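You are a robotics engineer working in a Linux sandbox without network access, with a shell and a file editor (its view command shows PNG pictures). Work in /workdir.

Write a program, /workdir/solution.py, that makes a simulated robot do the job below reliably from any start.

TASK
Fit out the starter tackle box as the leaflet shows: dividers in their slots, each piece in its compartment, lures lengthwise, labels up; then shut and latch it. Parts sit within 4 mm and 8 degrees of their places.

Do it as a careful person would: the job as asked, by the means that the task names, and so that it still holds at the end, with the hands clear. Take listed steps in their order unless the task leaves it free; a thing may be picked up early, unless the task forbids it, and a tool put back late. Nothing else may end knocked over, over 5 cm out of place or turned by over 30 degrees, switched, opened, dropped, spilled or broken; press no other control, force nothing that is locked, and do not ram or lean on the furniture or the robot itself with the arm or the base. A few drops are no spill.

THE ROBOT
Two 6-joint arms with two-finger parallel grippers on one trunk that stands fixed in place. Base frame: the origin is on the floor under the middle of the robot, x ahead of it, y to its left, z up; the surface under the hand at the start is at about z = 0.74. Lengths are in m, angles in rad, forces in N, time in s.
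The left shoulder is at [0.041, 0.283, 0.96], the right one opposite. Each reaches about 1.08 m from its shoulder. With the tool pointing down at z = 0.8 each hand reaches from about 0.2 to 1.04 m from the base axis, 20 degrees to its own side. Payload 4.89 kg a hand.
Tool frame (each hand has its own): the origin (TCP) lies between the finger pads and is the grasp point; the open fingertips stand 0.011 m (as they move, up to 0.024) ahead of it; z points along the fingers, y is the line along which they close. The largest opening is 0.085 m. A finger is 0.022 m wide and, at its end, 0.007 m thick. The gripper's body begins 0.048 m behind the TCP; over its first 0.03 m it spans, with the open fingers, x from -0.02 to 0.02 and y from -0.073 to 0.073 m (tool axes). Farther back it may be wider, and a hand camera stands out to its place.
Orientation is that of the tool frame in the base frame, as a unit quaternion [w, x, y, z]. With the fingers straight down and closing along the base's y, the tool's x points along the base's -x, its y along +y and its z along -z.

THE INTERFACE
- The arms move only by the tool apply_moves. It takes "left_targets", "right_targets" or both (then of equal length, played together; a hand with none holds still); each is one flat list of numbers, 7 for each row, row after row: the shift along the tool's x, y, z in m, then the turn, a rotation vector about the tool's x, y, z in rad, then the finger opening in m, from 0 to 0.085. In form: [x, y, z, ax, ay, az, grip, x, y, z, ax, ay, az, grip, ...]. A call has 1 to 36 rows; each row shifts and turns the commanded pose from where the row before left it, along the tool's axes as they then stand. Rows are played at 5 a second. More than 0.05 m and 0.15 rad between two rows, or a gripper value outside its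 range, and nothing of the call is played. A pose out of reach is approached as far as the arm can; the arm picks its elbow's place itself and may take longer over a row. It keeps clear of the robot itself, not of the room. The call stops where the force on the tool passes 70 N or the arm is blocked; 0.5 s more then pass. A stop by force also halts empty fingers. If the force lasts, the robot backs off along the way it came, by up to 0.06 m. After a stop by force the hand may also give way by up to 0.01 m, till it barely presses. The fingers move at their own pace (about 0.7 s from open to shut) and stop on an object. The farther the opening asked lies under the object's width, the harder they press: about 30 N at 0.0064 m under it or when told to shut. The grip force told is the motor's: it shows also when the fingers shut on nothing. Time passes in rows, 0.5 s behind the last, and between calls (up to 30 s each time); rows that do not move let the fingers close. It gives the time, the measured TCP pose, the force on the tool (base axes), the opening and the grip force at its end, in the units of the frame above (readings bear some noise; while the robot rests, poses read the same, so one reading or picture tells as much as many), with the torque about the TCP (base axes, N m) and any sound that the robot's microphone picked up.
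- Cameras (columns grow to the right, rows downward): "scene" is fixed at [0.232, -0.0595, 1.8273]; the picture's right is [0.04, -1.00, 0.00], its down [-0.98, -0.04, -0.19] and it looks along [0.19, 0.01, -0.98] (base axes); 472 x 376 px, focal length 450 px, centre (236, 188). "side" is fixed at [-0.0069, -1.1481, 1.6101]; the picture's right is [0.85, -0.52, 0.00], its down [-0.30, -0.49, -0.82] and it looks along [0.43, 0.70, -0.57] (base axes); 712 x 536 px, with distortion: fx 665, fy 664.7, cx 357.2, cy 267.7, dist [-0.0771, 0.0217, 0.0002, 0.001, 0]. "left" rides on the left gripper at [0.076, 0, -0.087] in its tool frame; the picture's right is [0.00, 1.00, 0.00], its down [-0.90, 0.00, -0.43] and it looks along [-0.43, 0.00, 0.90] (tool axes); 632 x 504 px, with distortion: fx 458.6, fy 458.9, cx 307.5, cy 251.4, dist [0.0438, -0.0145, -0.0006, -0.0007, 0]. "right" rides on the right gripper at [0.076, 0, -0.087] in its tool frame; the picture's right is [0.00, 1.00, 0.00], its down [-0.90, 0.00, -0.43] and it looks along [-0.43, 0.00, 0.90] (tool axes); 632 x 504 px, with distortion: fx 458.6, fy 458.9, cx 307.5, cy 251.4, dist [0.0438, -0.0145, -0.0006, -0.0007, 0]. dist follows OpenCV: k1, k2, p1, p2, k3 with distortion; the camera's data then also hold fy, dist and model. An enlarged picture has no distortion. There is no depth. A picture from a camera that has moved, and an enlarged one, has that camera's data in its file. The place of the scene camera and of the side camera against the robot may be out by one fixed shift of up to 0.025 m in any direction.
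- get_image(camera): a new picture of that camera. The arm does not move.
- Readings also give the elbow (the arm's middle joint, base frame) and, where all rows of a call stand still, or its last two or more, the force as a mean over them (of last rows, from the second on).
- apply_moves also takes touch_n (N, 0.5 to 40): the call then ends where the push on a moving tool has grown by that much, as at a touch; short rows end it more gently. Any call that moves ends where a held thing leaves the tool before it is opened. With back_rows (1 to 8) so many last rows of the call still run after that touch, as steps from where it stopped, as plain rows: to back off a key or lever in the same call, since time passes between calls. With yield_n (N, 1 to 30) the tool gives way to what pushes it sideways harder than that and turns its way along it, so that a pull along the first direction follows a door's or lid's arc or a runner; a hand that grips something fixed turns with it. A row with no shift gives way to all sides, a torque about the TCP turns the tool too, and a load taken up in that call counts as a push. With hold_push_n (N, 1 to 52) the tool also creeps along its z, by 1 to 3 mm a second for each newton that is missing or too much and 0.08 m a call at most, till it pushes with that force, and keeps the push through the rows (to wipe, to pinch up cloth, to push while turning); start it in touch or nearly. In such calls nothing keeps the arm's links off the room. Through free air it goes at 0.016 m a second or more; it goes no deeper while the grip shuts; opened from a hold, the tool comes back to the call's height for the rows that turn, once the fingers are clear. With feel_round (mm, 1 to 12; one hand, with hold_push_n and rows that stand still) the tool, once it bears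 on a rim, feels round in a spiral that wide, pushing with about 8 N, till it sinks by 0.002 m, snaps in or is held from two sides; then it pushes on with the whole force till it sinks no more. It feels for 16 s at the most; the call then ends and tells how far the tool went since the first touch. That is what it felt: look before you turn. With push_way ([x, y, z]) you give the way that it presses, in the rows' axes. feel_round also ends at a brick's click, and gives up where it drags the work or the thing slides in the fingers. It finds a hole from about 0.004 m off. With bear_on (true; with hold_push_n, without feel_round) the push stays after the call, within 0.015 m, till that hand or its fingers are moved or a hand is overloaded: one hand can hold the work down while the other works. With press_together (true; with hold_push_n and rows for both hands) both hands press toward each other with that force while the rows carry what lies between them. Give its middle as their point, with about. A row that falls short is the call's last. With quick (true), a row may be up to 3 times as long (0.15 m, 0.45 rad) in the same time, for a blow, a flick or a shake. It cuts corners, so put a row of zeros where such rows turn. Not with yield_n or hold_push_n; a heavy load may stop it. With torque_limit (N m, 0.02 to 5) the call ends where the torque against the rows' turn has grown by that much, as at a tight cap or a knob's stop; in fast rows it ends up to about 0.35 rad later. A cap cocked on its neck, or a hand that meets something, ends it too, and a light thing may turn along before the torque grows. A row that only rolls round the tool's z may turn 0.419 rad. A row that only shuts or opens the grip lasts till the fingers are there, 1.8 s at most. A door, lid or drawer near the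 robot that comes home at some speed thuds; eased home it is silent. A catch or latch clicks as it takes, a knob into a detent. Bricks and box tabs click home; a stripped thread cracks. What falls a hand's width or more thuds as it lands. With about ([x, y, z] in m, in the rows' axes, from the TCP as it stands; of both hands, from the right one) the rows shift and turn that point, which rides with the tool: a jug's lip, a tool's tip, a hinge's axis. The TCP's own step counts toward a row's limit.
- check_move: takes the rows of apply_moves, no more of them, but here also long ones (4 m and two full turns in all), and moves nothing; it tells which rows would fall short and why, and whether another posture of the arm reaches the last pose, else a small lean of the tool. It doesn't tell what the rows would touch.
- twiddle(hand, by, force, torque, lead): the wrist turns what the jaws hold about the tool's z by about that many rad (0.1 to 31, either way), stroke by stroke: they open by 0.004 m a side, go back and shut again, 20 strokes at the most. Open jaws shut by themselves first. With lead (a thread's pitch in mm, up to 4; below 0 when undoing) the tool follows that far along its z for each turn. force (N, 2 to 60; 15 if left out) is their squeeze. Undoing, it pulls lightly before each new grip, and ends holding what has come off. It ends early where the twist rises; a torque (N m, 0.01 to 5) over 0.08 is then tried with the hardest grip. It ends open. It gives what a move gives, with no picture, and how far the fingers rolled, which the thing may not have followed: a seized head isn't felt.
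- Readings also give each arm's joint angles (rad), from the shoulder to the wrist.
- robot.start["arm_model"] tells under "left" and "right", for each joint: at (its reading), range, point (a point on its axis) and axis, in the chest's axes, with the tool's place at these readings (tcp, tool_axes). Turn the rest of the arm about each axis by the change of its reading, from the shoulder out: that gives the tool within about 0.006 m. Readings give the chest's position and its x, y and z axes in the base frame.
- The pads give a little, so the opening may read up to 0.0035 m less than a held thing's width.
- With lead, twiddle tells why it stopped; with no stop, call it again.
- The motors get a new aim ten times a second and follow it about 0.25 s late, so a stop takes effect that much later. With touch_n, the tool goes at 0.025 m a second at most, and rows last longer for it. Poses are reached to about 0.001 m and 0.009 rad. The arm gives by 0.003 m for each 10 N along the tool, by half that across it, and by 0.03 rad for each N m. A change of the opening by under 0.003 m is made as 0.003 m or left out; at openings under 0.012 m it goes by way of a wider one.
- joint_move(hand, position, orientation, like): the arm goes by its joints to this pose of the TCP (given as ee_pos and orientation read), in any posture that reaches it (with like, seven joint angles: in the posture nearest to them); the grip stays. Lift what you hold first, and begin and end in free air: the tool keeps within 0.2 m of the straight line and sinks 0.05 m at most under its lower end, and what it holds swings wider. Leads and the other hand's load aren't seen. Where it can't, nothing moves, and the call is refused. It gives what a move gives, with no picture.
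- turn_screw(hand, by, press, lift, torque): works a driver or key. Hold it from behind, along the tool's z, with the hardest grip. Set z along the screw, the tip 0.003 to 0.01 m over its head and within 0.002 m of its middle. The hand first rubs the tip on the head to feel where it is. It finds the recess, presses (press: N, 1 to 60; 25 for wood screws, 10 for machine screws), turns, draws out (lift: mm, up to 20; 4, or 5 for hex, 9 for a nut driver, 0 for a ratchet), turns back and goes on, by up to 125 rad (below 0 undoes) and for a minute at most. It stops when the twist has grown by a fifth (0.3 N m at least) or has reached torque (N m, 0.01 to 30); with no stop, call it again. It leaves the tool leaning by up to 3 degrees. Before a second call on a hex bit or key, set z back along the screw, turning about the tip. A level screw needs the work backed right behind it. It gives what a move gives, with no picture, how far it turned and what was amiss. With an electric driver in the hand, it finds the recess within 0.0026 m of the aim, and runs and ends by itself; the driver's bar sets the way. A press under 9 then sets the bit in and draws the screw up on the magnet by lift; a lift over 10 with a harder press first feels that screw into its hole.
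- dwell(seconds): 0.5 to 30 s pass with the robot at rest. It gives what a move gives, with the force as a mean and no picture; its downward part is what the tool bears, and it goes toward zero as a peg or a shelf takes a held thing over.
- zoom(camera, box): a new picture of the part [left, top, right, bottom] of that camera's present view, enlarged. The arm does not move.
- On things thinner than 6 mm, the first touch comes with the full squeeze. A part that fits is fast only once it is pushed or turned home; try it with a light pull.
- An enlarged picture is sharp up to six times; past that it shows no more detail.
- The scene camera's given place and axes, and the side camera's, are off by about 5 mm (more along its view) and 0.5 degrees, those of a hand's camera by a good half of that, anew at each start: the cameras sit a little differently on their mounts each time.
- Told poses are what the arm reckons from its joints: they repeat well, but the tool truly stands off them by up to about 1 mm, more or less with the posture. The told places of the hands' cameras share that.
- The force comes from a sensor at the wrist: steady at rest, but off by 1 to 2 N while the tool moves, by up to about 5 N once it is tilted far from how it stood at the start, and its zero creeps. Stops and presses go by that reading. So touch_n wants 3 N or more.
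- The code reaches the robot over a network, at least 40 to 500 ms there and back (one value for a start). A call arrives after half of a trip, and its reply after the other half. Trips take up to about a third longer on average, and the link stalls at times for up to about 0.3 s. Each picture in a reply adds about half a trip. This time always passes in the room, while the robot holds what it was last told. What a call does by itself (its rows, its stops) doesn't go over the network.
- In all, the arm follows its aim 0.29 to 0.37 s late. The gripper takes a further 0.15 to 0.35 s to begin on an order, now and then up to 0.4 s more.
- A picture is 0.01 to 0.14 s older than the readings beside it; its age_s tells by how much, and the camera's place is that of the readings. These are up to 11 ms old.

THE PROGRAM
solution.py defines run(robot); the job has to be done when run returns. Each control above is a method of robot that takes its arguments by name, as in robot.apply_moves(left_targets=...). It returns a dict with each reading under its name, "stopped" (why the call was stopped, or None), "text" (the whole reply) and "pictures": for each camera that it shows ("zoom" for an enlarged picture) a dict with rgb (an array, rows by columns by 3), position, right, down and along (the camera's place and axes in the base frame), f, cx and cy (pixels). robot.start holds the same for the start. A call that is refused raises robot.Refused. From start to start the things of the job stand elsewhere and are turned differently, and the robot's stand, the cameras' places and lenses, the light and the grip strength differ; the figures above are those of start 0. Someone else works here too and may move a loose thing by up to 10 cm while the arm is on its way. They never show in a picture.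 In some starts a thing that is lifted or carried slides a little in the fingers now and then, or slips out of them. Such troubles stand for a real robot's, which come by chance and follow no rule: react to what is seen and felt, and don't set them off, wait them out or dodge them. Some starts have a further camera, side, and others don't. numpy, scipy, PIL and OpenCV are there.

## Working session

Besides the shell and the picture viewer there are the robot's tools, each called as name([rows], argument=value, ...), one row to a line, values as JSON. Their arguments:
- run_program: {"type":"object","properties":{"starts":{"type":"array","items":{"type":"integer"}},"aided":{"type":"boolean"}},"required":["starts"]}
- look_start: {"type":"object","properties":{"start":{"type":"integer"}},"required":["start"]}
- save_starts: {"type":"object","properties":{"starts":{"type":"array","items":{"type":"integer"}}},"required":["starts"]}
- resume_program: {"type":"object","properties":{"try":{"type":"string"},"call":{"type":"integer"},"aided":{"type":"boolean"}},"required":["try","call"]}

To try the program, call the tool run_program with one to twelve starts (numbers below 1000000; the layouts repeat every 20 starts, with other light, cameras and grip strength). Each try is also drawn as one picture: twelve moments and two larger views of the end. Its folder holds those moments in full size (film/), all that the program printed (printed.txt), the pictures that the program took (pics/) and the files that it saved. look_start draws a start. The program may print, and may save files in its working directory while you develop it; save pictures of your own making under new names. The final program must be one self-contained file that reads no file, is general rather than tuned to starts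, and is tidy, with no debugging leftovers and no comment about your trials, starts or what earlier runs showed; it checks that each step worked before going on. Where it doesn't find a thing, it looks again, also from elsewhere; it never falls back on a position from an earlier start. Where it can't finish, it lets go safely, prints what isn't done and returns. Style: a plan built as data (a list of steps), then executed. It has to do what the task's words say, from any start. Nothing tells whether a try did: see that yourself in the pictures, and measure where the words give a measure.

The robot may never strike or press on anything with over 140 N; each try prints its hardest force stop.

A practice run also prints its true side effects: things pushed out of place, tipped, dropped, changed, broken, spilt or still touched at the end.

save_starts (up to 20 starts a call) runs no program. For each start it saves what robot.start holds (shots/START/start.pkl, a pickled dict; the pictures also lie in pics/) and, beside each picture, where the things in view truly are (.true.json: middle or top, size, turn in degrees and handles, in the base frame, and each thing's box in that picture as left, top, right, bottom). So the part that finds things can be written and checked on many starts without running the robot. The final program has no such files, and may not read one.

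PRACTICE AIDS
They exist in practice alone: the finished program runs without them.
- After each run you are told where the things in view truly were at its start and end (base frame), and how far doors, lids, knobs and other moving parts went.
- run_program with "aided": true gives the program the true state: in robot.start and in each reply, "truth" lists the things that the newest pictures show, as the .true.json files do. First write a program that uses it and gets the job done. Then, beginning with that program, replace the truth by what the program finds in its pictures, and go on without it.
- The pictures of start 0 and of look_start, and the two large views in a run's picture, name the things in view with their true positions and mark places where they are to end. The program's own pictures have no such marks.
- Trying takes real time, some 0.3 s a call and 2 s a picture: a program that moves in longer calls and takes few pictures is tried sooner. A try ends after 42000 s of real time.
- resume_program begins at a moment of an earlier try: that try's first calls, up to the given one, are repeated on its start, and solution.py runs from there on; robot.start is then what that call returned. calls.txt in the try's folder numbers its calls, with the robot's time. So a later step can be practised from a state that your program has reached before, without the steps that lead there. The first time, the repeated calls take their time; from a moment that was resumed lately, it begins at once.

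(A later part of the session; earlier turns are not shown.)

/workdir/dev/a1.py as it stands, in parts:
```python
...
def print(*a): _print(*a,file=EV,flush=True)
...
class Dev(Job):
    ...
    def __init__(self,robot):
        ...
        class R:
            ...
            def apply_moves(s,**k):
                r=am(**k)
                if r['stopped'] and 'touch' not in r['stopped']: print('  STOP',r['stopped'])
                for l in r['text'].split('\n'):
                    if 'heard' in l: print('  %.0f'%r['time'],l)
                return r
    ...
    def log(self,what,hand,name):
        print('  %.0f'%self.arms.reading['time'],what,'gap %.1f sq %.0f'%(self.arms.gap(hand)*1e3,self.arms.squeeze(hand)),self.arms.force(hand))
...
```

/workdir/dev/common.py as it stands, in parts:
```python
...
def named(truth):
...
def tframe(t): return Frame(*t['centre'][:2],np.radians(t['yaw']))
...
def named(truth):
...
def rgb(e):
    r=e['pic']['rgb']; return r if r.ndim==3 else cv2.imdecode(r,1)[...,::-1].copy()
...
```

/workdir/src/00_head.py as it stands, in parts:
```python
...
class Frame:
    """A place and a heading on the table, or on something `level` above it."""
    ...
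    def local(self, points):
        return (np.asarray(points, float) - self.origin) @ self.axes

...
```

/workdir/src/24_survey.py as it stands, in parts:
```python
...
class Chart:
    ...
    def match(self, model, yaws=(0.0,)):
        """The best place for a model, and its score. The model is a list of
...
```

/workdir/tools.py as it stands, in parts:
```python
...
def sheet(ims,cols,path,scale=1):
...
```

```bash
cd /workdir && cat > dev/ev.py <<'E'
import sys,glob,re,numpy as np
for f in sorted(glob.glob(f'/workdir/runs/{sys.argv[1]}_start*/events.txt')):
    print('==',f.split('/')[-2]); ref={}
    for l in open(f):
        l=l.rstrip()
        if l.startswith('  held'):
            m=re.match(r'  held (.*) \[(.*)\] tilt (\S+) gap (\S+)',l); n=m[1]; d=np.array(m[2].split(),float)
            if n in ref and (np.abs(d-ref[n][0]).max()>1.9 or abs(float(m[3])-ref[n][1])>2): print('  SLID',n,ref[n],'->',d,m[3],m[4])
            elif n not in ref and float(m[3])>2: print('  first',l)
            ref[n]=(d,float(m[3]))
        elif re.search('TROUBLE|MOVED|LOST|SKIP|STOP|heard|Error|SHUT|latch',l) and 'popper' not in l: print(l[:170])
        elif ' down ' in l and '(0, 0)' not in l: print(l[:110])
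E
python dev/ev.py 020
```

```text
== 020_start100
  STOP stopped in row 12 (left hand): the force on the tool changed by as much as was asked; the commanded pose now lies on the row's line, as far along as the tool got
  STOP stopped in row 7 (right hand): the force on the tool changed by as much as was asked; the commanded pose now lies on the row's line, as far along as the tool got
  STOP stopped in row 7 (right hand): the force on the tool changed by as much as was asked; the commanded pose now lies on the row's line, as far along as the tool got
  593 down (0, 1) [0. 0. 0. 0. 0. 0.] [ 0.1  1.1 27. ] gap 27.4 sq 32 [-0.6 -0.3  1.9]
  STOP stopped in row 8 (right hand): the force on the tool changed by as much as was asked; the commanded pose now lies on the row's line, as far along as the tool got
  597 down (0, -1) [0. 0. 0. 0. 0. 0.] [-0.1 -0.5 23.8] gap 27.4 sq 32 [-0.4 -0.3  0.9]
  STOP stopped in row 8 (right hand): the force on the tool changed by as much as was asked; the commanded pose now lies on the row's line, as far along as the tool got
  605 down (1, 0) [ 0.4 -0.6 -0.3 -2.3  3.3 -2.3] [ 1.7  0.  22.9] gap 27.4 sq 32 [-0.3 -0.2  1.3]
  STOP stopped in row 8 (right hand): the force on the tool changed by as much as was asked; the commanded pose now lies on the row's line, as far along as the tool got
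  613 down (-1, 0) [ 0.  -0.2 -0.1 -2.3  3.3 -2.3] [-1.5 -0.1 23.7] gap 27.4 sq 32 [-0.4  0.1  1.2]
  STOP stopped in row 8 (right hand): the force on the tool changed by as much as was asked; the commanded pose now lies on the row's line, as far along as the tool got
  621 down (0, 2) [-0.2  0.8  0.4 -2.3  3.3 -2.3] [-0.1  1.2 23.1] gap 27.4 sq 32 [-0.5  0.1  0.5]
  STOP stopped in row 7 (right hand): the force on the tool changed by as much as was asked; the commanded pose now lies on the row's line, as far along as the tool got
  629 down (0, -2) [-0.6  0.8  0.4 -2.3  3.3 -2.3] [-0.7 -1.9 26.9] gap 27.4 sq 32 [-1.2 -0.2  1.9]
BOX MOVED [-0. -0.]
  MOVED sinker 0.07902531240052138
TROUBLE stow ['sinker'] moved
SKIP {'name': 'cannonball sinker', 'centre': [0.514, -0.493, 0.752], 'size': [0.026, 0.025, 0.026], 'yaw': -150.0, 'tilt': 90, 'foot_top_z': [0.735, 0.77]}
  802 heard: thud
SHUT err [1.  0.7]
  STOP stopped in row 8 (left hand): the force on the tool changed by as much as was asked; the commanded pose now lies on the row's line, as far along as the tool got
  838 heard: click
  838 latch 0.1 True gap 0.0 sq 26 [-15.2   5.9   6.5]
SHUT err [-0.9 -0.3]
== 020_start102
  STOP stopped in row 4 (left hand): the force on the tool changed by as much as was asked; the commanded pose now lies on the row's line, as far along as the tool got
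  STOP stopped in row 5 (left hand): the force on the tool changed by as much as was asked; the commanded pose now lies on the row's line, as far along as the tool got
  158 down (0, 1) [ 0.9 -0.1 -0.4 -3.5 -2.  -2.9] [-0.1  0.6 35.6] gap 2.4 sq 20 [0.3 0.  0.4]
  STOP stopped in row 12 (left hand): the force on the tool changed by as much as was asked; the commanded pose now lies on the row's line, as far along as the tool got
  166 down (0, -1) [ 0.1  0.8 -0.7 -2.5 -3.7 -2.9] [ 0.5 -1.2  0.6] gap 2.4 sq 20 [ 0.4 -0.6  0.7]
  STOP stopped in row 5 (left hand): the force on the tool changed by as much as was asked; the commanded pose now lies on the row's line, as far along as the tool got
  STOP stopped in row 5 (left hand): the force on the tool changed by as much as was asked; the commanded pose now lies on the row's line, as far along as the tool got
  218 down (0, 1) [ 0.8  0.6  0.2 -1.7 -1.  -5. ] [-0.5  0.1 33.8] gap 2.4 sq 20 [ 0.5 -0.9 -0.5]
  STOP stopped in row 5 (left hand): the force on the tool changed by as much as was asked; the commanded pose now lies on the row's line, as far along as the tool got
  225 down (0, -1) [ 0.9  0.9 -0.9  0.  -0.   1.5] [-0.1 -1.2 33.6] gap 2.4 sq 20 [ 0.2 -0.5  0.2]
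  233 down (1, 0) [ 0.  -0.3  0.4  0.   0.  -5. ] [ 1.1 -0.5 -0.2] gap 2.4 sq 20 [ 0.  -0.9  0.6]
  STOP stopped in row 5 (left hand): the force on the tool changed by as much as was asked; the commanded pose now lies on the row's line, as far along as the tool got
  STOP stopped in row 5 (left hand): the force on the tool changed by as much as was asked; the commanded pose now lies on the row's line, as far along as the tool got
  285 down (0, 1) [-0.1  0.6 -0.1  0.8  2.7  0.4] [ 0.   1.3 34.3] gap 2.4 sq 20 [-0.2 -0.4  0.1]
  STOP stopped in row 5 (left hand): the force on the tool changed by as much as was asked; the commanded pose now lies on the row's line, as far along as the tool got
  291 down (0, -1) [-0.3 -0.3 -0.3 -1.   1.7  0.4] [-0.4 -0.2 34.2] gap 2.4 sq 20 [-0.5 -1.3  0.8]
  299 down (1, 0) [-0.2 -1.5  0.4  0.8  2.7  2.1] [ 1.2  0.5 -0.1] gap 2.4 sq 21 [-0.6 -0.8  0.5]
  STOP stopped in row 5 (left hand): the force on the tool changed by as much as was asked; the commanded pose now lies on the row's line, as far along as the tool got
  STOP stopped in row 5 (left hand): the force on the tool changed by as much as was asked; the commanded pose now lies on the row's line, as far along as the tool got
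  351 down (0, 1) [ 1.2  0.6  0.3  0.2 -4.5 -0.7] [-0.1  0.8 34.8] gap 2.4 sq 20 [-0.4 -0.4  1.3]
  STOP stopped in row 5 (left hand): the force on the tool changed by as much as was asked; the commanded pose now lies on the row's line, as far along as the tool got
  358 down (0, -1) [ 0.5  0.1 -0.3  1.  -1.8 -0.7] [-0.6 -1.5 34.9] gap 2.4 sq 21 [-0.4 -0.7  0. ]
  366 down (1, 0) [ 0.2  0.5 -0.3 -6.2 -1.2 -0.7] [ 1.2 -0.3  0.3] gap 2.4 sq 20 [-0.9 -0.6  3. ]
  STOP stopped in row 5 (left hand): the force on the tool changed by as much as was asked; the commanded pose now lies on the row's line, as far along as the tool got
  STOP stopped in row 5 (left hand): the force on the tool changed by as much as was asked; the commanded pose now lies on the row's line, as far along as the tool got
  419 down (0, 1) [ 0.6  0.8 -0.3  2.  -3.5 -4.5] [-0.1  0.2 33.7] gap 2.4 sq 21 [-0.3 -0.6  0.3]
  STOP stopped in row 5 (left hand): the force on the tool changed by as much as was asked; the commanded pose now lies on the row's line, as far along as the tool got
  425 down (0, -1) [ 0.9  1.  -0.4  2.  -3.5 -4.5] [-0.2 -1.  34.3] gap 2.4 sq 20 [-0.3 -0.8  0.4]
  433 down (1, 0) [-0.4 -0.3  0.3  2.  -3.5 -4.5] [1.1 0.  0.3] gap 2.4 sq 20 [-0.4 -0.4  1.8]
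  MOVED leader spool 0.07558438992278765
TROUBLE stow ['leader spool'] moved
  STOP stopped in row 12 (right hand): the force on the tool changed by as much as was asked; the commanded pose now lies on the row's line, as far along as the tool got
  918 heard: thud
SHUT err [-0.5 -0.2]
  STOP stopped in row 8 (left hand): the force on the tool changed by as much as was asked; the commanded pose now lies on the row's line, as far along as the tool got
  959 heard: click
  959 latch 0.6 True gap 0.0 sq 20 [ 7.5 14.   1.6]
SHUT err [ 0.2 -2.2]
== 020_start103
  STOP stopped in row 5 (left hand): the force on the tool changed by as much as was asked; the commanded pose now lies on the row's line, as far along as the tool got
  STOP stopped in row 5 (left hand): the force on the tool changed by as much as was asked; the commanded pose now lies on the row's line, as far along as the tool got
  91 down (0, 1) [-0.3 -0.8 -0.9 -1.7 -3.6 -0.6] [ 0.2  1.6 34.2] gap 2.3 sq 37 [ 0.3 -0.2  0.9]
  STOP stopped in row 5 (left hand): the force on the tool changed by as much as was asked; the commanded pose now lies on the row's line, as far along as the tool got
  96 down (0, -1) [ 0.1 -0.  -0.3 -0.8 -1.8 -0.6] [ 0.1 -0.4 34.5] gap 2.3 sq 37 [ 0.9 -0.2 -0.6]
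  102 down (1, 0) [ 0.2 -0.9 -0.1 -1.8  0.8 -0.3] [ 1.  -0.2 -0.1] gap 2.3 sq 37 [ 0.3 -0.6  0.7]
  MOVED leader spool 0.06753517601961213
TROUBLE stow ['leader spool'] moved
  560 heard: thud
SHUT err [-0.6 -1.1]
  STOP stopped in row 8 (left hand): the force on the tool changed by as much as was asked; the commanded pose now lies on the row's line, as far along as the tool got
  590 heard: click
  590 latch -0.5 True gap 0.0 sq 35 [-10.2  13.8   5.3]
SHUT err [0. 0.]
== 020_start104
  STOP stopped in row 5 (left hand): the force on the tool changed by as much as was asked; the commanded pose now lies on the row's line, as far along as the tool got
  STOP stopped in row 5 (left hand): the force on the tool changed by as much as was asked; the commanded pose now lies on the row's line, as far along as the tool got
  144 down (0, 1) [ 0.8  0.1 -0.4  0.   0.  -0. ] [-0.4  1.1 34.9] gap 2.4 sq 18 [0.2 0.6 0.2]
  152 down (0, -1) [ 0.1 -0.2 -0.3  0.   0.  -0. ] [-0.2 -0.4 -0.2] gap 2.4 sq 18 [ 0.5 -0.3  0.4]
  STOP stopped in row 5 (left hand): the force on the tool changed by as much as was asked; the commanded pose now lies on the row's line, as far along as the tool got
  198 down (0, 1) [ 0.8 -0.1  0.4  0.  -2.8 -4.7] [-0.5  1.   0.6] gap 2.4 sq 18 [0.2 0.  0.1]
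  STOP stopped in row 5 (left hand): the force on the tool changed by as much as was asked; the commanded pose now lies on the row's line, as far along as the tool got
  STOP stopped in row 5 (left hand): the force on the tool changed by as much as was asked; the commanded pose now lies on the row's line, as far along as the tool got
  284 down (0, 1) [ 0.2  0.  -0.2 -5.7 -0.1 -5.3] [-0.7  1.  34.4] gap 2.4 sq 18 [ 0.4  0.1 -0.3]
  291 down (0, -1) [ 0.9 -0.5 -0.  -5.7 -0.1 -5.3] [-0.4  0.2  0.2] gap 2.4 sq 19 [ 0.1 -0.3  1.5]
  726 heard: thud
SHUT err [-0.7  0.2]
  STOP stopped in row 11 (left hand): the force on the tool changed by as much as was asked; the commanded pose now lies on the row's line, as far along as the tool got
  755 heard: click
  755 latch 1.5 True gap 0.0 sq 14 [-0.7  8.3  3. ]
SHUT err [-0. -1.]
== 020_start105
  STOP stopped in row 1 (left hand): the held thing left the tool; the commanded pose is now the measured one
  SLID divider 2 (array([ 0.3,  1.1, 52.6]), 1.0) -> [-293.4   44.5  119.2] 0 0.0
LOST divider 2 {'name': 'divider', 'centre': [0.73, 0.246, 0.763], 'size': [0.002, 0.057, 0.035], 'yaw': -103.0, 'tilt': 0, 'foot_top_z': [0.745, 0.78]}
TROUBLE stow ['divider 2'] lost
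  SLID divider 2 (array([-293.4,   44.5,  119.2]), 0.0) -> [ 0.9  0.3 26.7] 0 2.5
  STOP stopped in row 5 (left hand): the force on the tool changed by as much as was asked; the commanded pose now lies on the row's line, as far along as the tool got
  190 down (0, 1) [ 0.9  0.6 -0.   3.1  2.5  2.1] [-0.   0.9  0.1] gap 2.5 sq 18 [0.3 0.6 0.8]
  STOP stopped in row 12 (left hand): the force on the tool changed by as much as was asked; the commanded pose now lies on the row's line, as far along as the tool got
  STOP stopped in row 6 (left hand): the force on the tool changed by as much as was asked; the commanded pose now lies on the row's line, as far along as the tool got
  473 down (0, 1) [ 0.5 -0.2 -0.5  4.4  1.   3.1] [-0.1  0.7 -0.3] gap 2.5 sq 18 [-0.1  0.4  1.5]
  841 heard: thud
SHUT err [-1.3 -0.4]
  STOP stopped in row 8 (right hand): the force on the tool changed by as much as was asked; the commanded pose now lies on the row's line, as far along as the tool got
  877 heard: click
  877 latch -0.7 True gap 0.0 sq 17 [ -2.6 -13.    5. ]
SHUT err [1.  0.2]
== 020_start106
  STOP stopped in row 6 (left hand): the force on the tool changed by as much as was asked; the commanded pose now lies on the row's line, as far along as the tool got
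  STOP stopped in row 5 (left hand): the force on the tool changed by as much as was asked; the commanded pose now lies on the row's line, as far along as the tool got
  155 down (0, 1) [ 0.4 -0.2 -0.5 -1.6  1.2  1.5] [ 0.9  0.2 33.3] gap 2.4 sq 23 [-0.1 -0.6 -0.1]
  STOP stopped in row 5 (left hand): the force on the tool changed by as much as was asked; the commanded pose now lies on the row's line, as far along as the tool got
  161 down (0, -1) [ 0.7 -0.3 -0.4 -3.6 -4.8  1.5] [-0.1 -0.8 33.6] gap 2.4 sq 23 [-0.5  0.5  1.2]
  169 down (1, 0) [ 0.4  0.3 -0.1 -1.6  1.2  1.5] [1.9 0.2 0. ] gap 2.4 sq 23 [-0.2 -0.7  0.7]
  STOP stopped in row 5 (left hand): the force on the tool changed by as much as was asked; the commanded pose now lies on the row's line, as far along as the tool got
  STOP stopped in row 12 (left hand): the force on the tool changed by as much as was asked; the commanded pose now lies on the row's line, as far along as the tool got
  224 down (0, 1) [ 0.3 -0.1 -0.8  0.   0.   0.1] [0.6 1.  0.5] gap 2.4 sq 23 [ 0.1 -0.5  0.9]
  STOP stopped in row 12 (left hand): the force on the tool changed by as much as was asked; the commanded pose now lies on the row's line, as far along as the tool got
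  STOP stopped in row 5 (left hand): the force on the tool changed by as much as was asked; the commanded pose now lies on the row's line, as far along as the tool got
  STOP stopped in row 5 (left hand): the force on the tool changed by as much as was asked; the commanded pose now lies on the row's line, as far along as the tool got
  382 down (0, 1) [ 0.  -0.5 -0.1  0.8 -5.6 -4.2] [ 0.   0.7 34.2] gap 2.4 sq 22 [ 0.  -0.1  0. ]
  STOP stopped in row 5 (left hand): the force on the tool changed by as much as was asked; the commanded pose now lies on the row's line, as far along as the tool got
  389 down (0, -1) [ 0.1 -0.2 -0.5  0.8 -5.6 -4.2] [-0.1 -1.5 34.5] gap 2.4 sq 23 [ 0.1 -0.5  0.6]
  397 down (1, 0) [ 0.1 -1.2 -0.7  0.8 -5.6 -4.2] [ 0.6 -0.7  0.2] gap 2.4 sq 24 [ 0.  -0.6  2.4]
  STOP stopped in row 5 (left hand): the force on the tool changed by as much as was asked; the commanded pose now lies on the row's line, as far along as the tool got
  480 down (0, 1) [ 0.2  0.5 -0.6 -3.1 -7.6 -7.8] [0.5 0.4 0.5] gap 2.4 sq 23 [-0.9  0.5  2.8]
TROUBLE stow ['split shot tin'] no clear way for the left hand
== 020_start107
  STOP stopped in row 5 (left hand): the force on the tool changed by as much as was asked; the commanded pose now lies on the row's line, as far along as the tool got
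  STOP stopped in row 12 (left hand): the force on the tool changed by as much as was asked; the commanded pose now lies on the row's line, as far along as the tool got
  98 down (0, 1) [ 0.  -0.6 -0.6  0.7 -1.9  4.1] [ 0.7  0.5 -0.1] gap 2.3 sq 17 [ 0.1 -0.2  0.9]
  STOP stopped in row 5 (left hand): the force on the tool changed by as much as was asked; the commanded pose now lies on the row's line, as far along as the tool got
  142 down (0, 1) [-0.3  0.6 -0.2  2.5  2.8  2.4] [-1.1  1.4  0.6] gap 2.3 sq 17 [-0.5 -0.9  2. ]
  SLID divider 4 (array([ 0.1, -0.3, 25.7]), 0.0) -> [-0.3  0.1 29.2] 1 2.3
  STOP stopped in row 12 (left hand): the force on the tool changed by as much as was asked; the commanded pose now lies on the row's line, as far along as the tool got
  STOP stopped in row 4 (left hand): the force on the tool changed by as much as was asked; the commanded pose now lies on the row's line, as far along as the tool got
  257 down (0, 1) [-0.3  0.6 -0.5  0.   0.  -0.3] [-0.7  1.  37.2] gap 2.3 sq 16 [ 0.3  0.2 -0.1]
< truncated lines 145-149 >
... on the tool changed by as much as was asked; the commanded pose now lies on the row's line, as far along as the tool got
  275 down (-1, 0) [-0.5  0.9  0.4  0.   0.  -0.3] [-1.7  0.1 38.1] gap 2.3 sq 16 [-0.2  0.   1.7]
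  STOP stopped in row 4 (left hand): the force on the tool changed by as much as was asked; the commanded pose now lies on the row's line, as far along as the tool got
  281 down (0, 2) [-0.7  0.  -0.5  0.   0.  -0.3] [-0.3  1.2 37.2] gap 2.3 sq 16 [-0.4  0.2  0.4]
  STOP stopped in row 4 (left hand): the force on the tool changed by as much as was asked; the commanded pose now lies on the row's line, as far along as the tool got
  286 down (0, -2) [-0.4  0.2 -0.9  0.   0.  -0.3] [-0.7 -1.  38. ] gap 2.3 sq 16 [0.6 0.9 1.5]
  STOP stopped in row 16 (left hand): the held thing left the tool; the commanded pose is now the measured one
  446 heard: thud
TROUBLE stow ['leader spool'] the left hand did not get there: stopped in row 16 (left hand): the held thing left the tool; the commanded pose is now the measured one
== 020_start108
  STOP stopped in row 5 (left hand): the force on the tool changed by as much as was asked; the commanded pose now lies on the row's line, as far along as the tool got
  STOP stopped in row 6 (left hand): the force on the tool changed by as much as was asked; the commanded pose now lies on the row's line, as far along as the tool got
  113 down (0, 1) [-0.3 -0.2 -0.4  0.   0.   4.8] [ 0.5  1.  31.6] gap 2.4 sq 33 [ 0.2  0.1 -0.2]
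  STOP stopped in row 5 (left hand): the force on the tool changed by as much as was asked; the commanded pose now lies on the row's line, as far along as the tool got
  120 down (0, -1) [ 0.8 -0.4 -0.5  0.   0.   4.8] [ 0.3 -0.3 34. ] gap 2.4 sq 33 [ 0.1 -0.1  0.7]
  128 down (1, 0) [ 0.6 -0.1 -0.7  0.   0.   4.8] [0.9 0.5 0.6] gap 2.4 sq 32 [-0.7  0.4  3.1]
  STOP stopped in row 5 (left hand): the force on the tool changed by as much as was asked; the commanded pose now lies on the row's line, as far along as the tool got
  STOP stopped in row 5 (left hand): the force on the tool changed by as much as was asked; the commanded pose now lies on the row's line, as far along as the tool got
  260 down (0, 1) [ 0.1 -0.4 -0.4  4.6  3.3  8.4] [-0.   1.5 34.1] gap 2.4 sq 33 [ 0.2  0.  -0.3]
  268 down (0, -1) [ 1.4  0.1 -0.3  4.6  3.3  8.4] [-0.4 -0.5  0. ] gap 2.4 sq 33 [ 0.5 -0.2  0.9]
  STOP stopped in row 5 (left hand): the force on the tool changed by as much as was asked; the commanded pose now lies on the row's line, as far along as the tool got
  360 down (0, 1) [ 0.2 -0.2  0.3 -0.   0.   6. ] [0.2 0.8 0.5] gap 2.4 sq 32 [0.6 0.3 1.4]
  STOP stopped in row 12 (right hand): the force on the tool changed by as much as was asked; the commanded pose now lies on the row's line, as far along as the tool got
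SHUT err [-15.8  -4.7]
  STOP stopped in row 8 (left hand): the force on the tool changed by as much as was asked; the commanded pose now lies on the row's line, as far along as the tool got
  785 heard: click
  785 latch 0.8 True gap 0.0 sq 31 [-19.    5.7  22.7]
SHUT err [ 1.7 13.5]
== 020_start109
  STOP stopped in row 5 (left hand): the force on the tool changed by as much as was asked; the commanded pose now lies on the row's line, as far along as the tool got
  101 down (0, 1) [ 0.7 -0.9 -0.6  3.9 -0.9  0.3] [-0.7  0.2 -0.2] gap 2.4 sq 19 [0.1 0.2 1.2]
  STOP stopped in row 5 (left hand): the force on the tool changed by as much as was asked; the commanded pose now lies on the row's line, as far along as the tool got
  STOP stopped in row 5 (left hand): the force on the tool changed by as much as was asked; the commanded pose now lies on the row's line, as far along as the tool got
  231 down (0, 1) [-0.4  0.2 -0.4  0.   0.  -0.7] [ 0.2  1.4 34.2] gap 2.4 sq 19 [0.1 0.2 0.4]
  STOP stopped in row 5 (left hand): the force on the tool changed by as much as was asked; the commanded pose now lies on the row's line, as far along as the tool got
  237 down (0, -1) [ 0.3 -0.1 -0.5 -0.9 -3.9 -0.7] [ 0.4 -1.  34.3] gap 2.4 sq 20 [ 0.   0.8 -0.3]
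  245 down (1, 0) [ 0.   0.6 -0.6 -0.9 -3.9 -0.7] [ 1.3 -0.3 -0.2] gap 2.4 sq 20 [0.  0.9 2.1]
  STOP stopped in row 12 (right hand): the force on the tool changed by as much as was asked; the commanded pose now lies on the row's line, as far along as the tool got
  STOP stopped in row 12 (right hand): the force on the tool changed by as much as was asked; the commanded pose now lies on the row's line, as far along as the tool got
  STOP stopped in row 12 (right hand): the force on the tool changed by as much as was asked; the commanded pose now lies on the row's line, as far along as the tool got
  670 heard: thud
SHUT err [-1.8 -1.1]
  STOP stopped in row 10 (right hand): the force on the tool changed by as much as was asked; the commanded pose now lies on the row's line, as far along as the tool got
  713 heard: click
  713 latch -0.7 True gap 0.0 sq 19 [10.9 -6.7 14.1]
SHUT err [ 1.5 15.2]
== 020_start110
  STOP stopped in row 5 (left hand): the force on the tool changed by as much as was asked; the commanded pose now lies on the row's line, as far along as the tool got
  STOP stopped in row 4 (left hand): the force on the tool changed by as much as was asked; the commanded pose now lies on the row's line, as far along as the tool got
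  103 down (0, 1) [-0.4 -0.7 -0.9  2.5  3.1 -3.1] [ 0.6  1.1 35.2] gap 2.4 sq 32 [0.1 0.3 0.2]
  STOP stopped in row 5 (left hand): the force on the tool changed by as much as was asked; the commanded pose now lies on the row's line, as far along as the tool got
  108 down (0, -1) [ 0.2  0.6 -0.3  2.5  3.1 -3.1] [-0.2 -0.9 34.4] gap 2.4 sq 31 [ 0.1 -0.1 -0.1]
  STOP stopped in row 5 (left hand): the force on the tool changed by as much as was asked; the commanded pose now lies on the row's line, as far along as the tool got
  114 down (1, 0) [-0.2 -0.7  0.3  2.5  3.1 -3.1] [ 1.   0.3 34.9] gap 2.4 sq 31 [-0.6  0.5  0.7]
  STOP stopped in row 4 (left hand): the force on the tool changed by as much as was asked; the commanded pose now lies on the row's line, as far along as the tool got
  120 down (-1, 0) [ 0.5 -0.5 -0.8  2.5  3.1 -3.1] [-0.9  0.7 35.1] gap 2.4 sq 32 [-0.2  0.4  0.6]
  STOP stopped in row 4 (left hand): the force on the tool changed by as much as was asked; the commanded pose now lies on the row's line, as far along as the tool got
  126 down (0, 2) [-0.1  0.1 -0.4  2.5  3.1 -3.1] [-0.   1.3 35.3] gap 2.4 sq 31 [0.1 0.  1. ]
  STOP stopped in row 4 (left hand): the force on the tool changed by as much as was asked; the commanded pose now lies on the row's line, as far along as the tool got
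  132 down (0, -2) [ 0.2  0.5 -0.1  2.5  3.1 -3.1] [-0.1 -1.9 35.5] gap 2.4 sq 31 [-0.5 -0.5  0.1]
  STOP stopped in row 5 (left hand): the force on the tool changed by as much as was asked; the commanded pose now lies on the row's line, as far along as the tool got
  STOP stopped in row 5 (left hand): the force on the tool changed by as much as was asked; the commanded pose now lies on the row's line, as far along as the tool got
  212 down (0, 1) [-1.3 -0.1  0.2  0.7 -5.6 -8.8] [ 0.5  0.5 34.1] gap 2.4 sq 31 [-0.2  0.   0.1]
  STOP stopped in row 5 (left hand): the force on the tool changed by as much as was asked; the commanded pose now lies on the row's line, as far along as the tool got
  218 down (0, -1) [-0.7 -0.  -0.3  3.1 -2.5 -8.8] [-0.3 -0.8 34.2] gap 2.4 sq 31 [ 0.4 -0.3 -0.7]
  STOP stopped in row 5 (left hand): the force on the tool changed by as much as was asked; the commanded pose now lies on the row's line, as far along as the tool got
  224 down (1, 0) [ 0.7 -0.1 -0.2  0.7 -5.6 -8.8] [ 0.7 -0.3 33.2] gap 2.4 sq 31 [-0.4  0.  -0.3]
  231 down (-1, 0) [ 0.1  0.9 -0.7  3.1 -2.5 -8.8] [-1.5 -0.3 -0.1] gap 2.4 sq 31 [ 0.  -0.1  1.3]
  STOP stopped in row 5 (left hand): the force on the tool changed by as much as was asked; the commanded pose now lies on the row's line, as far along as the tool got
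  STOP stopped in row 5 (left hand): the force on the tool changed by as much as was asked; the commanded pose now lies on the row's line, as far along as the tool got
  273 down (0, 1) [-0.3 -0.4  0.4  3.1 -2.5 -0.7] [-0.2  1.3 35.5] gap 2.4 sq 31 [-0.4 -0.2  0.2]
  281 down (0, -1) [-0.4 -0.5  0.3  1.9 -4.1 -7.6] [ 0.3 -1.1  0.3] gap 2.4 sq 31 [ 0.  -0.1  0.6]
  MOVED leader spool 0.08792041856133309
TROUBLE stow ['leader spool'] moved
  STOP stopped in row 12 (right hand): the force on the tool changed by as much as was asked; the commanded pose now lies on the row's line, as far along as the tool got
  754 heard: thud
SHUT err [ 0.8 -0.7]
  STOP stopped in row 8 (left hand): the force on the tool changed by as much as was asked; the commanded pose now lies on the row's line, as far along as the tool got
  790 heard: click
  790 latch 0.9 True gap 0.0 sq 30 [-5.5 22.2  6.8]
SHUT err [-0.4 -1.9]
== 020_start111
  STOP stopped in row 5 (left hand): the force on the tool changed by as much as was asked; the commanded pose now lies on the row's line, as far along as the tool got
  STOP stopped in row 5 (left hand): the force on the tool changed by as much as was asked; the commanded pose now lies on the row's line, as far along as the tool got
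  158 down (0, 1) [ 0.6 -0.1 -0.5 -4.5 -3.4 -1.7] [-0.3  1.  33.5] gap 2.4 sq 32 [-0.4 -0.5  0. ]
  STOP stopped in row 5 (left hand): the force on the tool changed by as much as was asked; the commanded pose now lies on the row's line, as far along as the tool got
  163 down (0, -1) [-0.3  0.4 -0.5  2.  -0.3 -1.7] [ 0.4 -0.6 34.3] gap 2.4 sq 32 [ 0.4 -0.4 -0.2]
  170 down (1, 0) [ 0.3 -0.8 -0.4 -0.6 -4.  -1.7] [ 1.5  0.6 -0.1] gap 2.4 sq 32 [ 0.4 -0.6 -0.2]
  STOP stopped in row 4 (left hand): the held thing left the tool; the commanded pose is now the measured one
LOST split shot tin {'name': 'split shot tin', 'centre': [0.608, 0.309, 0.75], 'size': [0.042, 0.042, 0.02], 'yaw': -11.0, 'tilt': 0, 'foot_top_z': [0.74, 0.76]}
TROUBLE stow ['split shot tin'] lost
  SLID split shot tin (array([-0. , -9.8, 96. ]), 0.0) -> [-0.3 -0.2 25.7] 0 42.0
  592 heard: thud
SHUT err [-0.8 -0.1]
  STOP stopped in row 9 (left hand): the force on the tool changed by as much as was asked; the commanded pose now lies on the row's line, as far along as the tool got
  624 heard: click
  624 latch 1.1 True gap 0.0 sq 27 [-21.5   5.3   6.9]
SHUT err [ 0.6 -1.9]
== 020_start112
  STOP stopped in row 6 (left hand): the force on the tool changed by as much as was asked; the commanded pose now lies on the row's line, as far along as the tool got
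  STOP stopped in row 6 (left hand): the force on the tool changed by as much as was asked; the commanded pose now lies on the row's line, as far along as the tool got
  110 down (0, 1) [-0.3 -0.1  0.4  0.2  2.   5.8] [-0.3  1.1 33.6] gap 2.3 sq 34 [-0.4  0.1  0. ]
  STOP stopped in row 5 (left hand): the force on the tool changed by as much as was asked; the commanded pose now lies on the row's line, as far along as the tool got
  116 down (0, -1) [-0.4 -0.5  0.5  0.2  2.   5.8] [-0.9 -0.7 34.1] gap 2.3 sq 35 [-0.1 -0.2  0.3]
  123 down (1, 0) [-0.3 -0.5 -0.3  0.2  2.   5.8] [ 0.8  0.7 -0.7] gap 2.3 sq 35 [0.2 0.2 0.6]
  STOP stopped in row 4 (left hand): the held thing left the tool; the commanded pose is now the measured one
  first   held divider 2 [  0.5 -15.4 100.5] tilt 90 gap 0.0
LOST divider 2 {'name': 'divider', 'centre': [0.511, 0.222, 0.757], 'size': [0.002, 0.057, 0.035], 'yaw': 91.0, 'tilt': 90, 'foot_top_z': [0.756, 0.758]}
TROUBLE stow ['divider 2'] lost
SKIP {'name': 'divider', 'centre': [0.511, 0.222, 0.757], 'size': [0.002, 0.057, 0.035], 'yaw': 91.0, 'tilt': 90, 'foot_top_z': [0.756, 0.758]}
TROUBLE stow ['divider 3'] no hand can take the divider 3 to its place
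TROUBLE stow ['divider 3'] no hand can take the divider 3 to its place
TROUBLE stow ['divider 3'] no hand can take the divider 3 to its place
  STOP stopped in row 5 (left hand): the force on the tool changed by as much as was asked; the commanded pose now lies on the row's line, as far along as the tool got
  STOP stopped in row 5 (left hand): the force on the tool changed by as much as was asked; the commanded pose now lies on the row's line, as far along as the tool got
  194 down (0, 1) [ 0.2  0.1 -0.3 -0.2 -2.   2.1] [ 0.1  1.6 32.4] gap 2.3 sq 35 [-0.4  0.3 -0.2]
  STOP stopped in row 4 (left hand): the force on the tool changed by as much as was asked; the commanded pose now lies on the row's line, as far along as the tool got
  200 down (0, -1) [-0.8  0.  -0.5  1.8 -2.2  2.1] [ 0.5 -1.  36.1] gap 2.3 sq 35 [0.2 0.2 0.6]
  STOP stopped in row 5 (left hand): the force on the tool changed by as much as was asked; the commanded pose now lies on the row's line, as far along as the tool got
  205 down (1, 0) [ 0.  -0.  -0.2  2.4  3.8  5.1] [ 0.8 -0.4 35. ] gap 2.3 sq 35 [0.  0.4 0.5]
  STOP stopped in row 5 (left hand): the force on the tool changed by as much as was asked; the commanded pose now lies on the row's line, as far along as the tool got
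  211 down (-1, 0) [ 0.7  0.  -0.   4.4  3.5 10.3] [-1.3 -0.3 34.4] gap 2.3 sq 35 [0.2 0.6 0.4]
  STOP stopped in row 4 (left hand): the force on the tool changed by as much as was asked; the commanded pose now lies on the row's line, as far along as the tool got
  217 down (0, 2) [-0.1 -0.4  0.2  4.4  3.5 10.3] [-0.1  2.7 36.1] gap 2.3 sq 35 [0.3 0.2 0.4]
  STOP stopped in row 5 (left hand): the force on the tool changed by as much as was asked; the commanded pose now lies on the row's line, as far along as the tool got
  223 down (0, -2) [-0.3 -0.3  0.4  1.8 -2.2  2.1] [-0.7 -2.4 36.1] gap 2.3 sq 35 [-0.2 -0.3  1.2]
  STOP stopped in row 5 (left hand): the force on the tool changed by as much as was asked; the commanded pose now lies on the row's line, as far along as the tool got
  266 down (0, 1) [ 0.2 -0.6 -0.1  0.4  4.   2.7] [-1.   0.8  1.1] gap 2.3 sq 35 [-0.3  0.9  3.5]
  STOP stopped in row 5 (left hand): the force on the tool changed by as much as was asked; the commanded pose now lies on the row's line, as far along as the tool got
  STOP stopped in row 5 (left hand): the force on the tool changed by as much as was asked; the commanded pose now lies on the row's line, as far along as the tool got
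  308 down (0, 1) [-0.3 -0.8  0.2 -2.   0.2  7.2] [-0.4  1.4 34.1] gap 2.3 sq 34 [0.1 0.1 0.2]
  316 down (0, -1) [-0.2  0.  -0.6 -2.   0.2  7.2] [-0.2 -0.6 -0.3] gap 2.3 sq 34 [-0.2  0.2  1.3]
  STOP stopped in row 12 (left hand): the force on the tool changed by as much as was asked; the commanded pose now lies on the row's line, as far along as the tool got
  693 heard: thud
SHUT err [0.1 0.2]
  STOP stopped in row 8 (right hand): the force on the tool changed by as much as was asked; the commanded pose now lies on the row's line, as far along as the tool got
  735 heard: click
  735 latch 1.0 True gap 0.0 sq 33 [12.9 -1.9 -1.2]
SHUT err [ 0.4 -2. ]
```

```bash
cd /workdir
sed -i "s/if r\['stopped'\] and 'touch' not in r\['stopped'\]/if r['stopped'] and 'as was asked' not in r['stopped']/" dev/a1.py
python - <<'E'
import glob,re,numpy as np,collections
np.set_printoptions(precision=1,suppress=True,linewidth=170)
R=collections.defaultdict(list); inf=collections.Counter()
for f in sorted(glob.glob('/workdir/runs/020_start*/events.txt')):
    cur=None
    for l in open(f):
        m=re.match(r'(\S+ \S+|\S+) (left|right) lean',l)
        if m: cur=m[1]
        if 'box inf' in l: inf[cur[:7]]+=1
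        m=re.match(r'RESULT (.*) \[(.*)\] yaw (\S+) tilt (\S+) boxerr \[(.*)\]',l)
        if m and 'div' not in m[1]: d=np.array(m[2].split(),float); R[m[1]].append('%.0f,%.0f'%tuple(d[:2])+('T%s'%m[4] if m[4] not in('0','1') else ''))
for k,v in R.items(): print(k,' '.join(v))
print(inf)
E
grep -h "^END" runs/020_start10[2345]/events.txt | cut -c1-230
cat > dev/v1.py <<'E'
exec(open('/workdir/dev/common.py').read())
import pickle
def load(s): return pickle.load(open(glob.glob(f'/workdir/runs/020_start{s}/log.pkl')[0],'rb'))
import glob
ims=[]
L=load(100); ims+=[rgb(e) for e in L if e['part']=='green crankbait' and e['name']=='put'][1:2]
L=load(108); ims+=[rgb(e) for e in L if e['part']=='split shot tin' and e['name']=='check']
L=load(112); ims+=[rgb(e) for e in L if e['part']=='divider 2' and e['name']=='held'][:1]
L=load(103); ims+=[rgb(e) for e in L if e['name'] in('shut_lid','shut_view')]
tools.sheet(ims,3,'v/a.png',0.85)
E
python dev/v1.py
```

```text
leader spool -2,-0 -3,-0 5,-3 2,-2 -1,-4 4,-2 -1,-1 -1,4 4,1 -3,2 -5,-4
split shot tin 5,-1 4,-2 -1,4 0,-2 4,1 2,1 -2,0 -5,1 1,2 -3,8
bead jar 2,-1 2,5 5,0 4,4 -2,2 -4,7 1,6 -0,1 -3,1 -6,-0
hook tin 0,-6 1,2 -3,-4 0,0 -3,-1 0,-0 -2,-3 -3,2 -2,5 3,5
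green crankbait -9,5T133 -2,0 1,0 1,1 -2,-0 -7,-8 -2,-1 -0,-2 -0,-0 -1,0
purple crankbait -0,1 -2,1 -0,-1 0,0 -1,-0 -0,-0 -0,1 -0,-0 -0,-1 1,-1
bobber 0,-0 -0,2 -0,-1 -2,1 -2,-1 -1,1 -1,-1 -0,0 -1,-2 1,-2
sinker -1,-0 1,-1 -0,1 -1,-2 1,0 -2,-0 0,-1 -0,-2 1,-1
Counter({'leader ': 7, 'green c': 6, 'hook ti': 5, 'purple ': 4, 'divider': 1, 'sinker': 1})
END {'leadl': [-4.0, -1.0], 'beadr': [2.0, 5.0], 'hookn': [1.0, 2.0], 'bobbr': [-0.0, 2.0], 'greet': [-0.0, 0.0], 'purpt': [-2.0, 0.0], 'splin': [4.0, -2.0], 'poppr': [8.0, 320.0], 'sinkr': [-1.0, -0.0]}
END {'leadl': [-3.0, -0.0], 'beadr': [2.0, 5.0], 'hookn': [1.0, 0.0], 'bobbr': [-1.0, 1.0], 'greet': [-1.0, -0.0], 'purpt': [-3.0, 1.0], 'splin': [5.0, -3.0], 'poppr': [8.0, 318.0], 'sinkr': [-1.0, -0.0]}
END {'leadl': [4.0, -2.0], 'beadr': [5.0, 0.0], 'hookn': [-3.0, -4.0], 'bobbr': [-0.0, -1.0], 'greet': [1.0, 0.0], 'purpt': [-0.0, -1.0], 'splin': [-1.0, 5.0], 'poppr': [133.0, 68.0], 'sinkr': [0.0, -0.0]}
END {'leadl': [4.0, -2.0], 'beadr': [5.0, 0.0], 'hookn': [-3.0, -3.0], 'bobbr': [-0.0, -1.0], 'greet': [0.0, 1.0], 'purpt': [1.0, -0.0], 'splin': [-1.0, 5.0], 'poppr': [133.0, 68.0], 'sinkr': [1.0, 1.0]}
END {'leadl': [2.0, -2.0], 'beadr': [5.0, 4.0], 'hookn': [1.0, 2.0], 'bobbr': [-2.0, 1.0], 'greet': [1.0, 1.0], 'purpt': [0.0, 0.0], 'splin': [0.0, -2.0], 'poppr': [-49.0, 276.0], 'sinkr': [-0.0, 1.0]}
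END {'leadl': [2.0, -3.0], 'beadr': [5.0, 4.0], 'hookn': [1.0, 1.0], 'bobbr': [-2.0, 1.0], 'greet': [1.0, -0.0], 'purpt': [0.0, 0.0], 'splin': [0.0, -2.0], 'poppr': [-49.0, 275.0], 'sinkr': [-0.0, 1.0]}
END {'leadl': [-2.0, -5.0], 'beadr': [-1.0, 1.0], 'hookn': [-3.0, -2.0], 'bobbr': [-2.0, -1.0], 'greet': [-2.0, -1.0], 'purpt': [-0.0, 0.0], 'splin': [4.0, 0.0], 'poppr': [26.0, -454.0], 'sinkr': [-1.0, -2.0]}
END {'leadl': [-1.0, -4.0], 'beadr': [-2.0, 2.0], 'hookn': [-3.0, -1.0], 'bobbr': [-1.0, -1.0], 'greet': [-1.0, 0.0], 'purpt': [-0.0, 0.0], 'splin': [5.0, 0.0], 'poppr': [27.0, -454.0], 'sinkr': [0.0, -2.0]}
```

View /workdir/v/a.png

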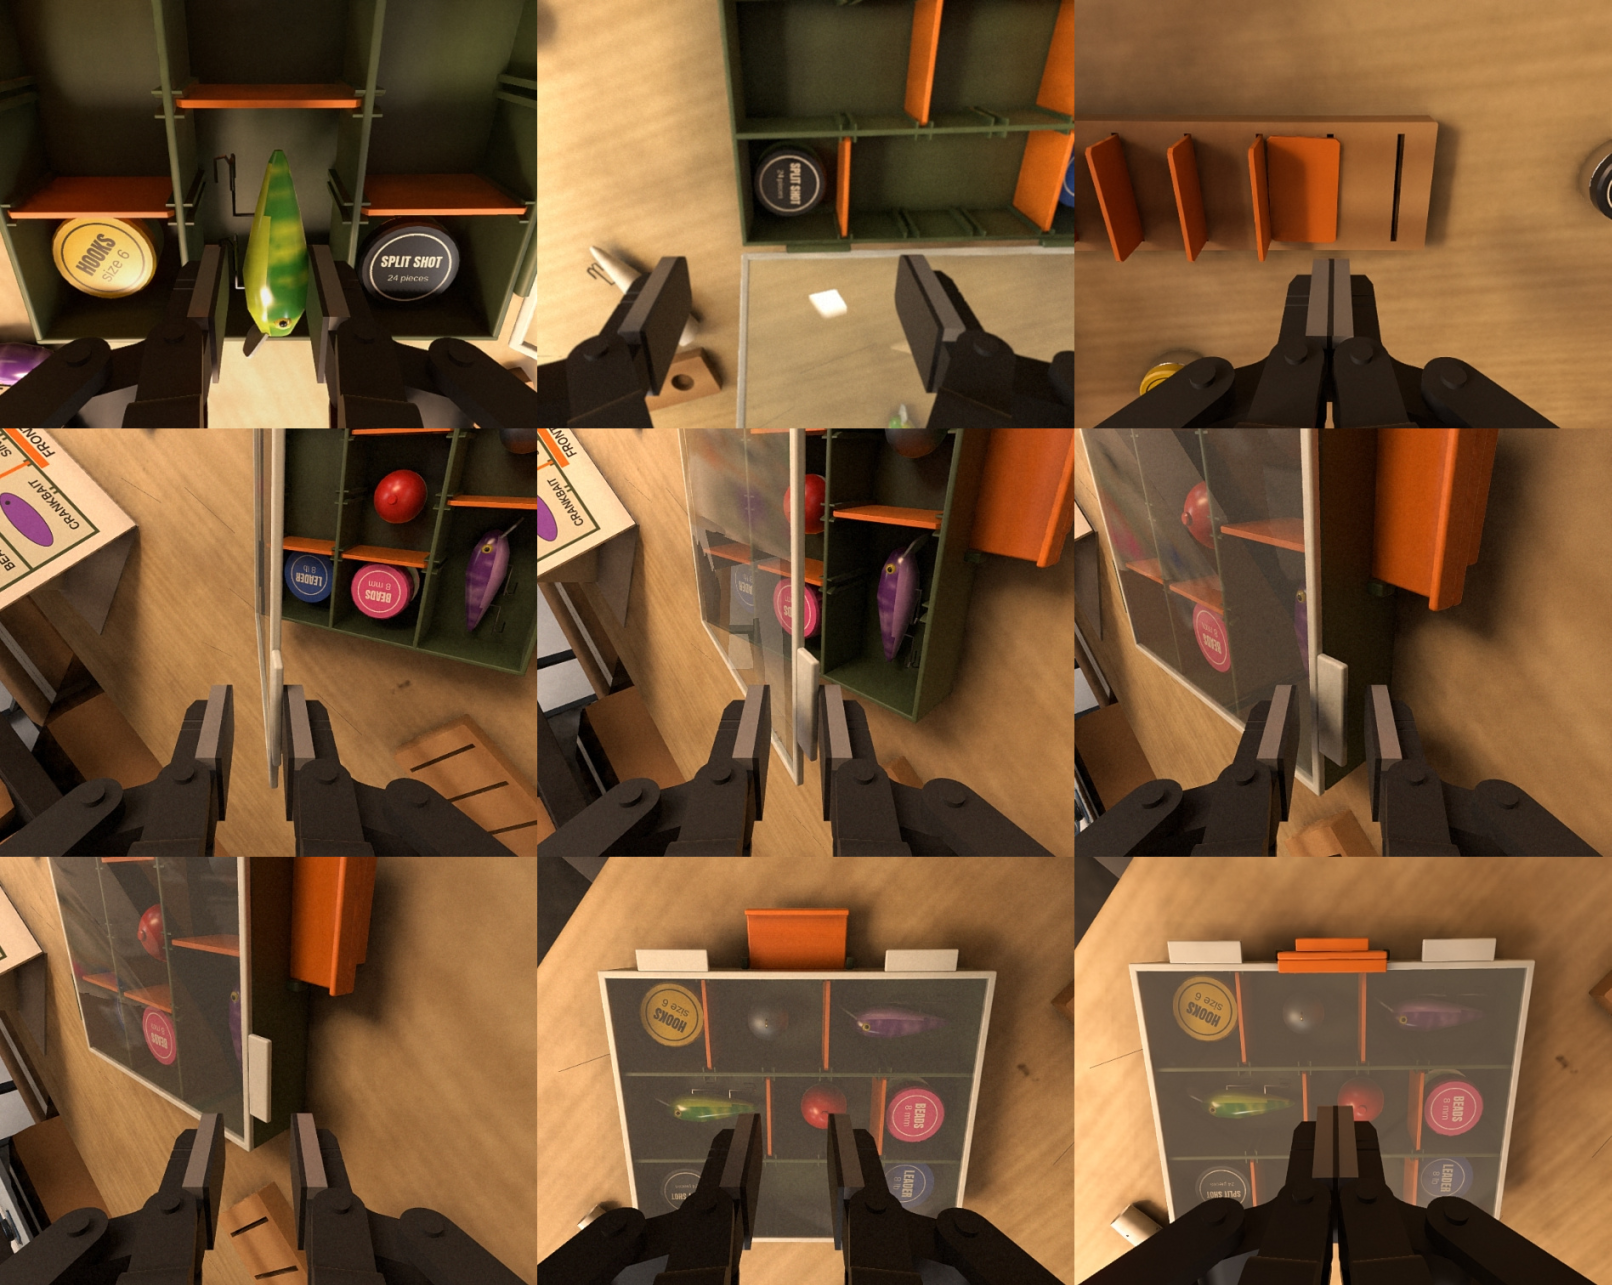

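```bash
cd /workdir && for s in 100 108; do grep -A14 "^green" runs/020_start$s/events.txt | grep -v STOP | cut -c1-140 | head -11; done; cat >> dev/common.py <<'E'
import glob,pickle
def load(run,s): return pickle.load(open(glob.glob(f'/workdir/runs/{run}_start{s}/log.pkl')[0],'rb'))
def starts(run): return sorted(int(f.split('start')[1].split('/')[0]) for f in glob.glob(f'/workdir/runs/{run}_start*/log.pkl'))
E
cat > dev/t1.py <<'E'
exec(open('/workdir/dev/common.py').read())
np.set_printoptions(precision=0)
L=load('020',108)
for e in L:
    if e['time']>520 and e['name'] in('put','check','look_at_box','shut_lid','shut_view'):
        T=named(e['truth']); B=tframe(T['box']); print(round(e['time']),e['name'],e['part'][:6],Frame(*e['box']).local(B.origin)[:2]*1e3,T['box']['yaw'],T['box']['tilt'],'shot',T['split shot tin']['tilt'],end=' | ')
E
python dev/t1.py
```

```text
green crankbait right lean 0 None
  560 allow [ 0.7 -0.6 -0.7 -3.3  2.2 -6.1] gap 43.6 sq 0 [-0.6 -0.4  0.9]
  565 gripped [ 0.3  0.3  0.7  0.5 -2.8 -6.9] gap 28.1 sq 32 [-1.2 -0.2  1.4]
  held green crankbait [ 6.  -0.3 18.7] tilt 0 gap 28.1
  577 box 2.0 gap 27.7 sq 32 [-0.2 -0.1  0.8]
  held green crankbait [ 6.7 -0.1 18.5] tilt 1 gap 27.7
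  580 box 13.5 gap 27.4 sq 32 [-0.8 -0.2  0.8]
  588 down (0, 0) [ 1.2 -0.6 -0.2 -2.3  3.3 -2.3] [-0.5 -0.  28. ] gap 27.4 sq 31 [-0.1  0.   0.5]
  593 down (0, 1) [0. 0. 0. 0. 0. 0.] [ 0.1  1.1 27. ] gap 27.4 sq 32 [-0.6 -0.3  1.9]
  597 down (0, -1) [0. 0. 0. 0. 0. 0.] [-0.1 -0.5 23.8] gap 27.4 sq 32 [-0.4 -0.3  0.9]
  605 down (1, 0) [ 0.4 -0.6 -0.3 -2.3  3.3 -2.3] [ 1.7  0.  22.9] gap 27.4 sq 32 [-0.3 -0.2  1.3]
green crankbait left lean -0.2 None
  542 allow [ 0.4  0.9  0.9 -1.  -0.6  2.8] gap 43.2 sq 0 [-0.1  0.  -0.1]
  546 gripped [ 0.3  0.2 -0.2  0.9  2.6 -2.8] gap 27.2 sq 38 [0.  0.2 0.6]
  held green crankbait [ 4.2  1.  18. ] tilt 1 gap 27.2
  555 box 1.7 gap 27.2 sq 38 [0.4 0.3 0.6]
  held green crankbait [ 4.7  0.3 18.8] tilt 0 gap 27.2
  558 box 0.9 gap 27.2 sq 38 [0.2 0.2 0.7]
  567 down (0, 0) [ 0.5  0.4  0.4  1.3 -3.1  7.1] [0.4 0.4 0.8] gap 27.2 sq 38 [ 0.3 -1.1  3. ]
RESULT green crankbait [-7.1 -7.5 12. ] yaw -9 tilt 0 boxerr [-0.9  2.1]
purple crankbait right lean 0 None
  587 allow [0. 0. 0. 0. 0. 0.] gap 43.9 sq 0 [-0.1  0.6 -0.7]
527 check hook t [-0. -3.] -108.0 0 shot 0 | 555 put green  [-0. -3.] -108.0 0 shot 0 | 558 put green  [ 1. -3.] -108.0 0 shot 0 | 573 check green  [1. 1.] -106.0 0 shot 90 | 602 put purple [ 1. -2.] -106.0 0 shot 90 | 606 put purple [1. 0.] -106.0 0 shot 90 | 620 check purple [ 1. -0.] -106.0 0 shot 90 | 646 put bobber [ 1. -0.] -106.0 0 shot 90 | 649 put bobber [ 0. -0.] -106.0 0 shot 90 | 664 check bobber [0. 0.] -106.0 0 shot 90 | 692 put sinker [1. 0.] -106.0 0 shot 90 | 695 put sinker [1. 0.] -106.0 0 shot 90 | 710 check sinker [ 1. -0.] -106.0 0 shot 90 | 719 look_at_box shut_l [1. 0.] -106.0 0 shot 90 | 731 shut_lid shut_l [ 2. -5.] -105.0 0 shot 90 | 735 shut_lid shut_l [ 2. -5.] -105.0 0 shot 90 | 739 shut_lid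 shut_l [ 2. -3.] -105.0 0 shot 89 | 742 shut_lid shut_l [ -1. -19.] -103.0 0 shot 89 | 746 shut_view shut_l [15.  6.] -101.0 0 shot 90 | 798 shut_view latch [ -1. -14.] -100.0 0 shot 90 | 
```

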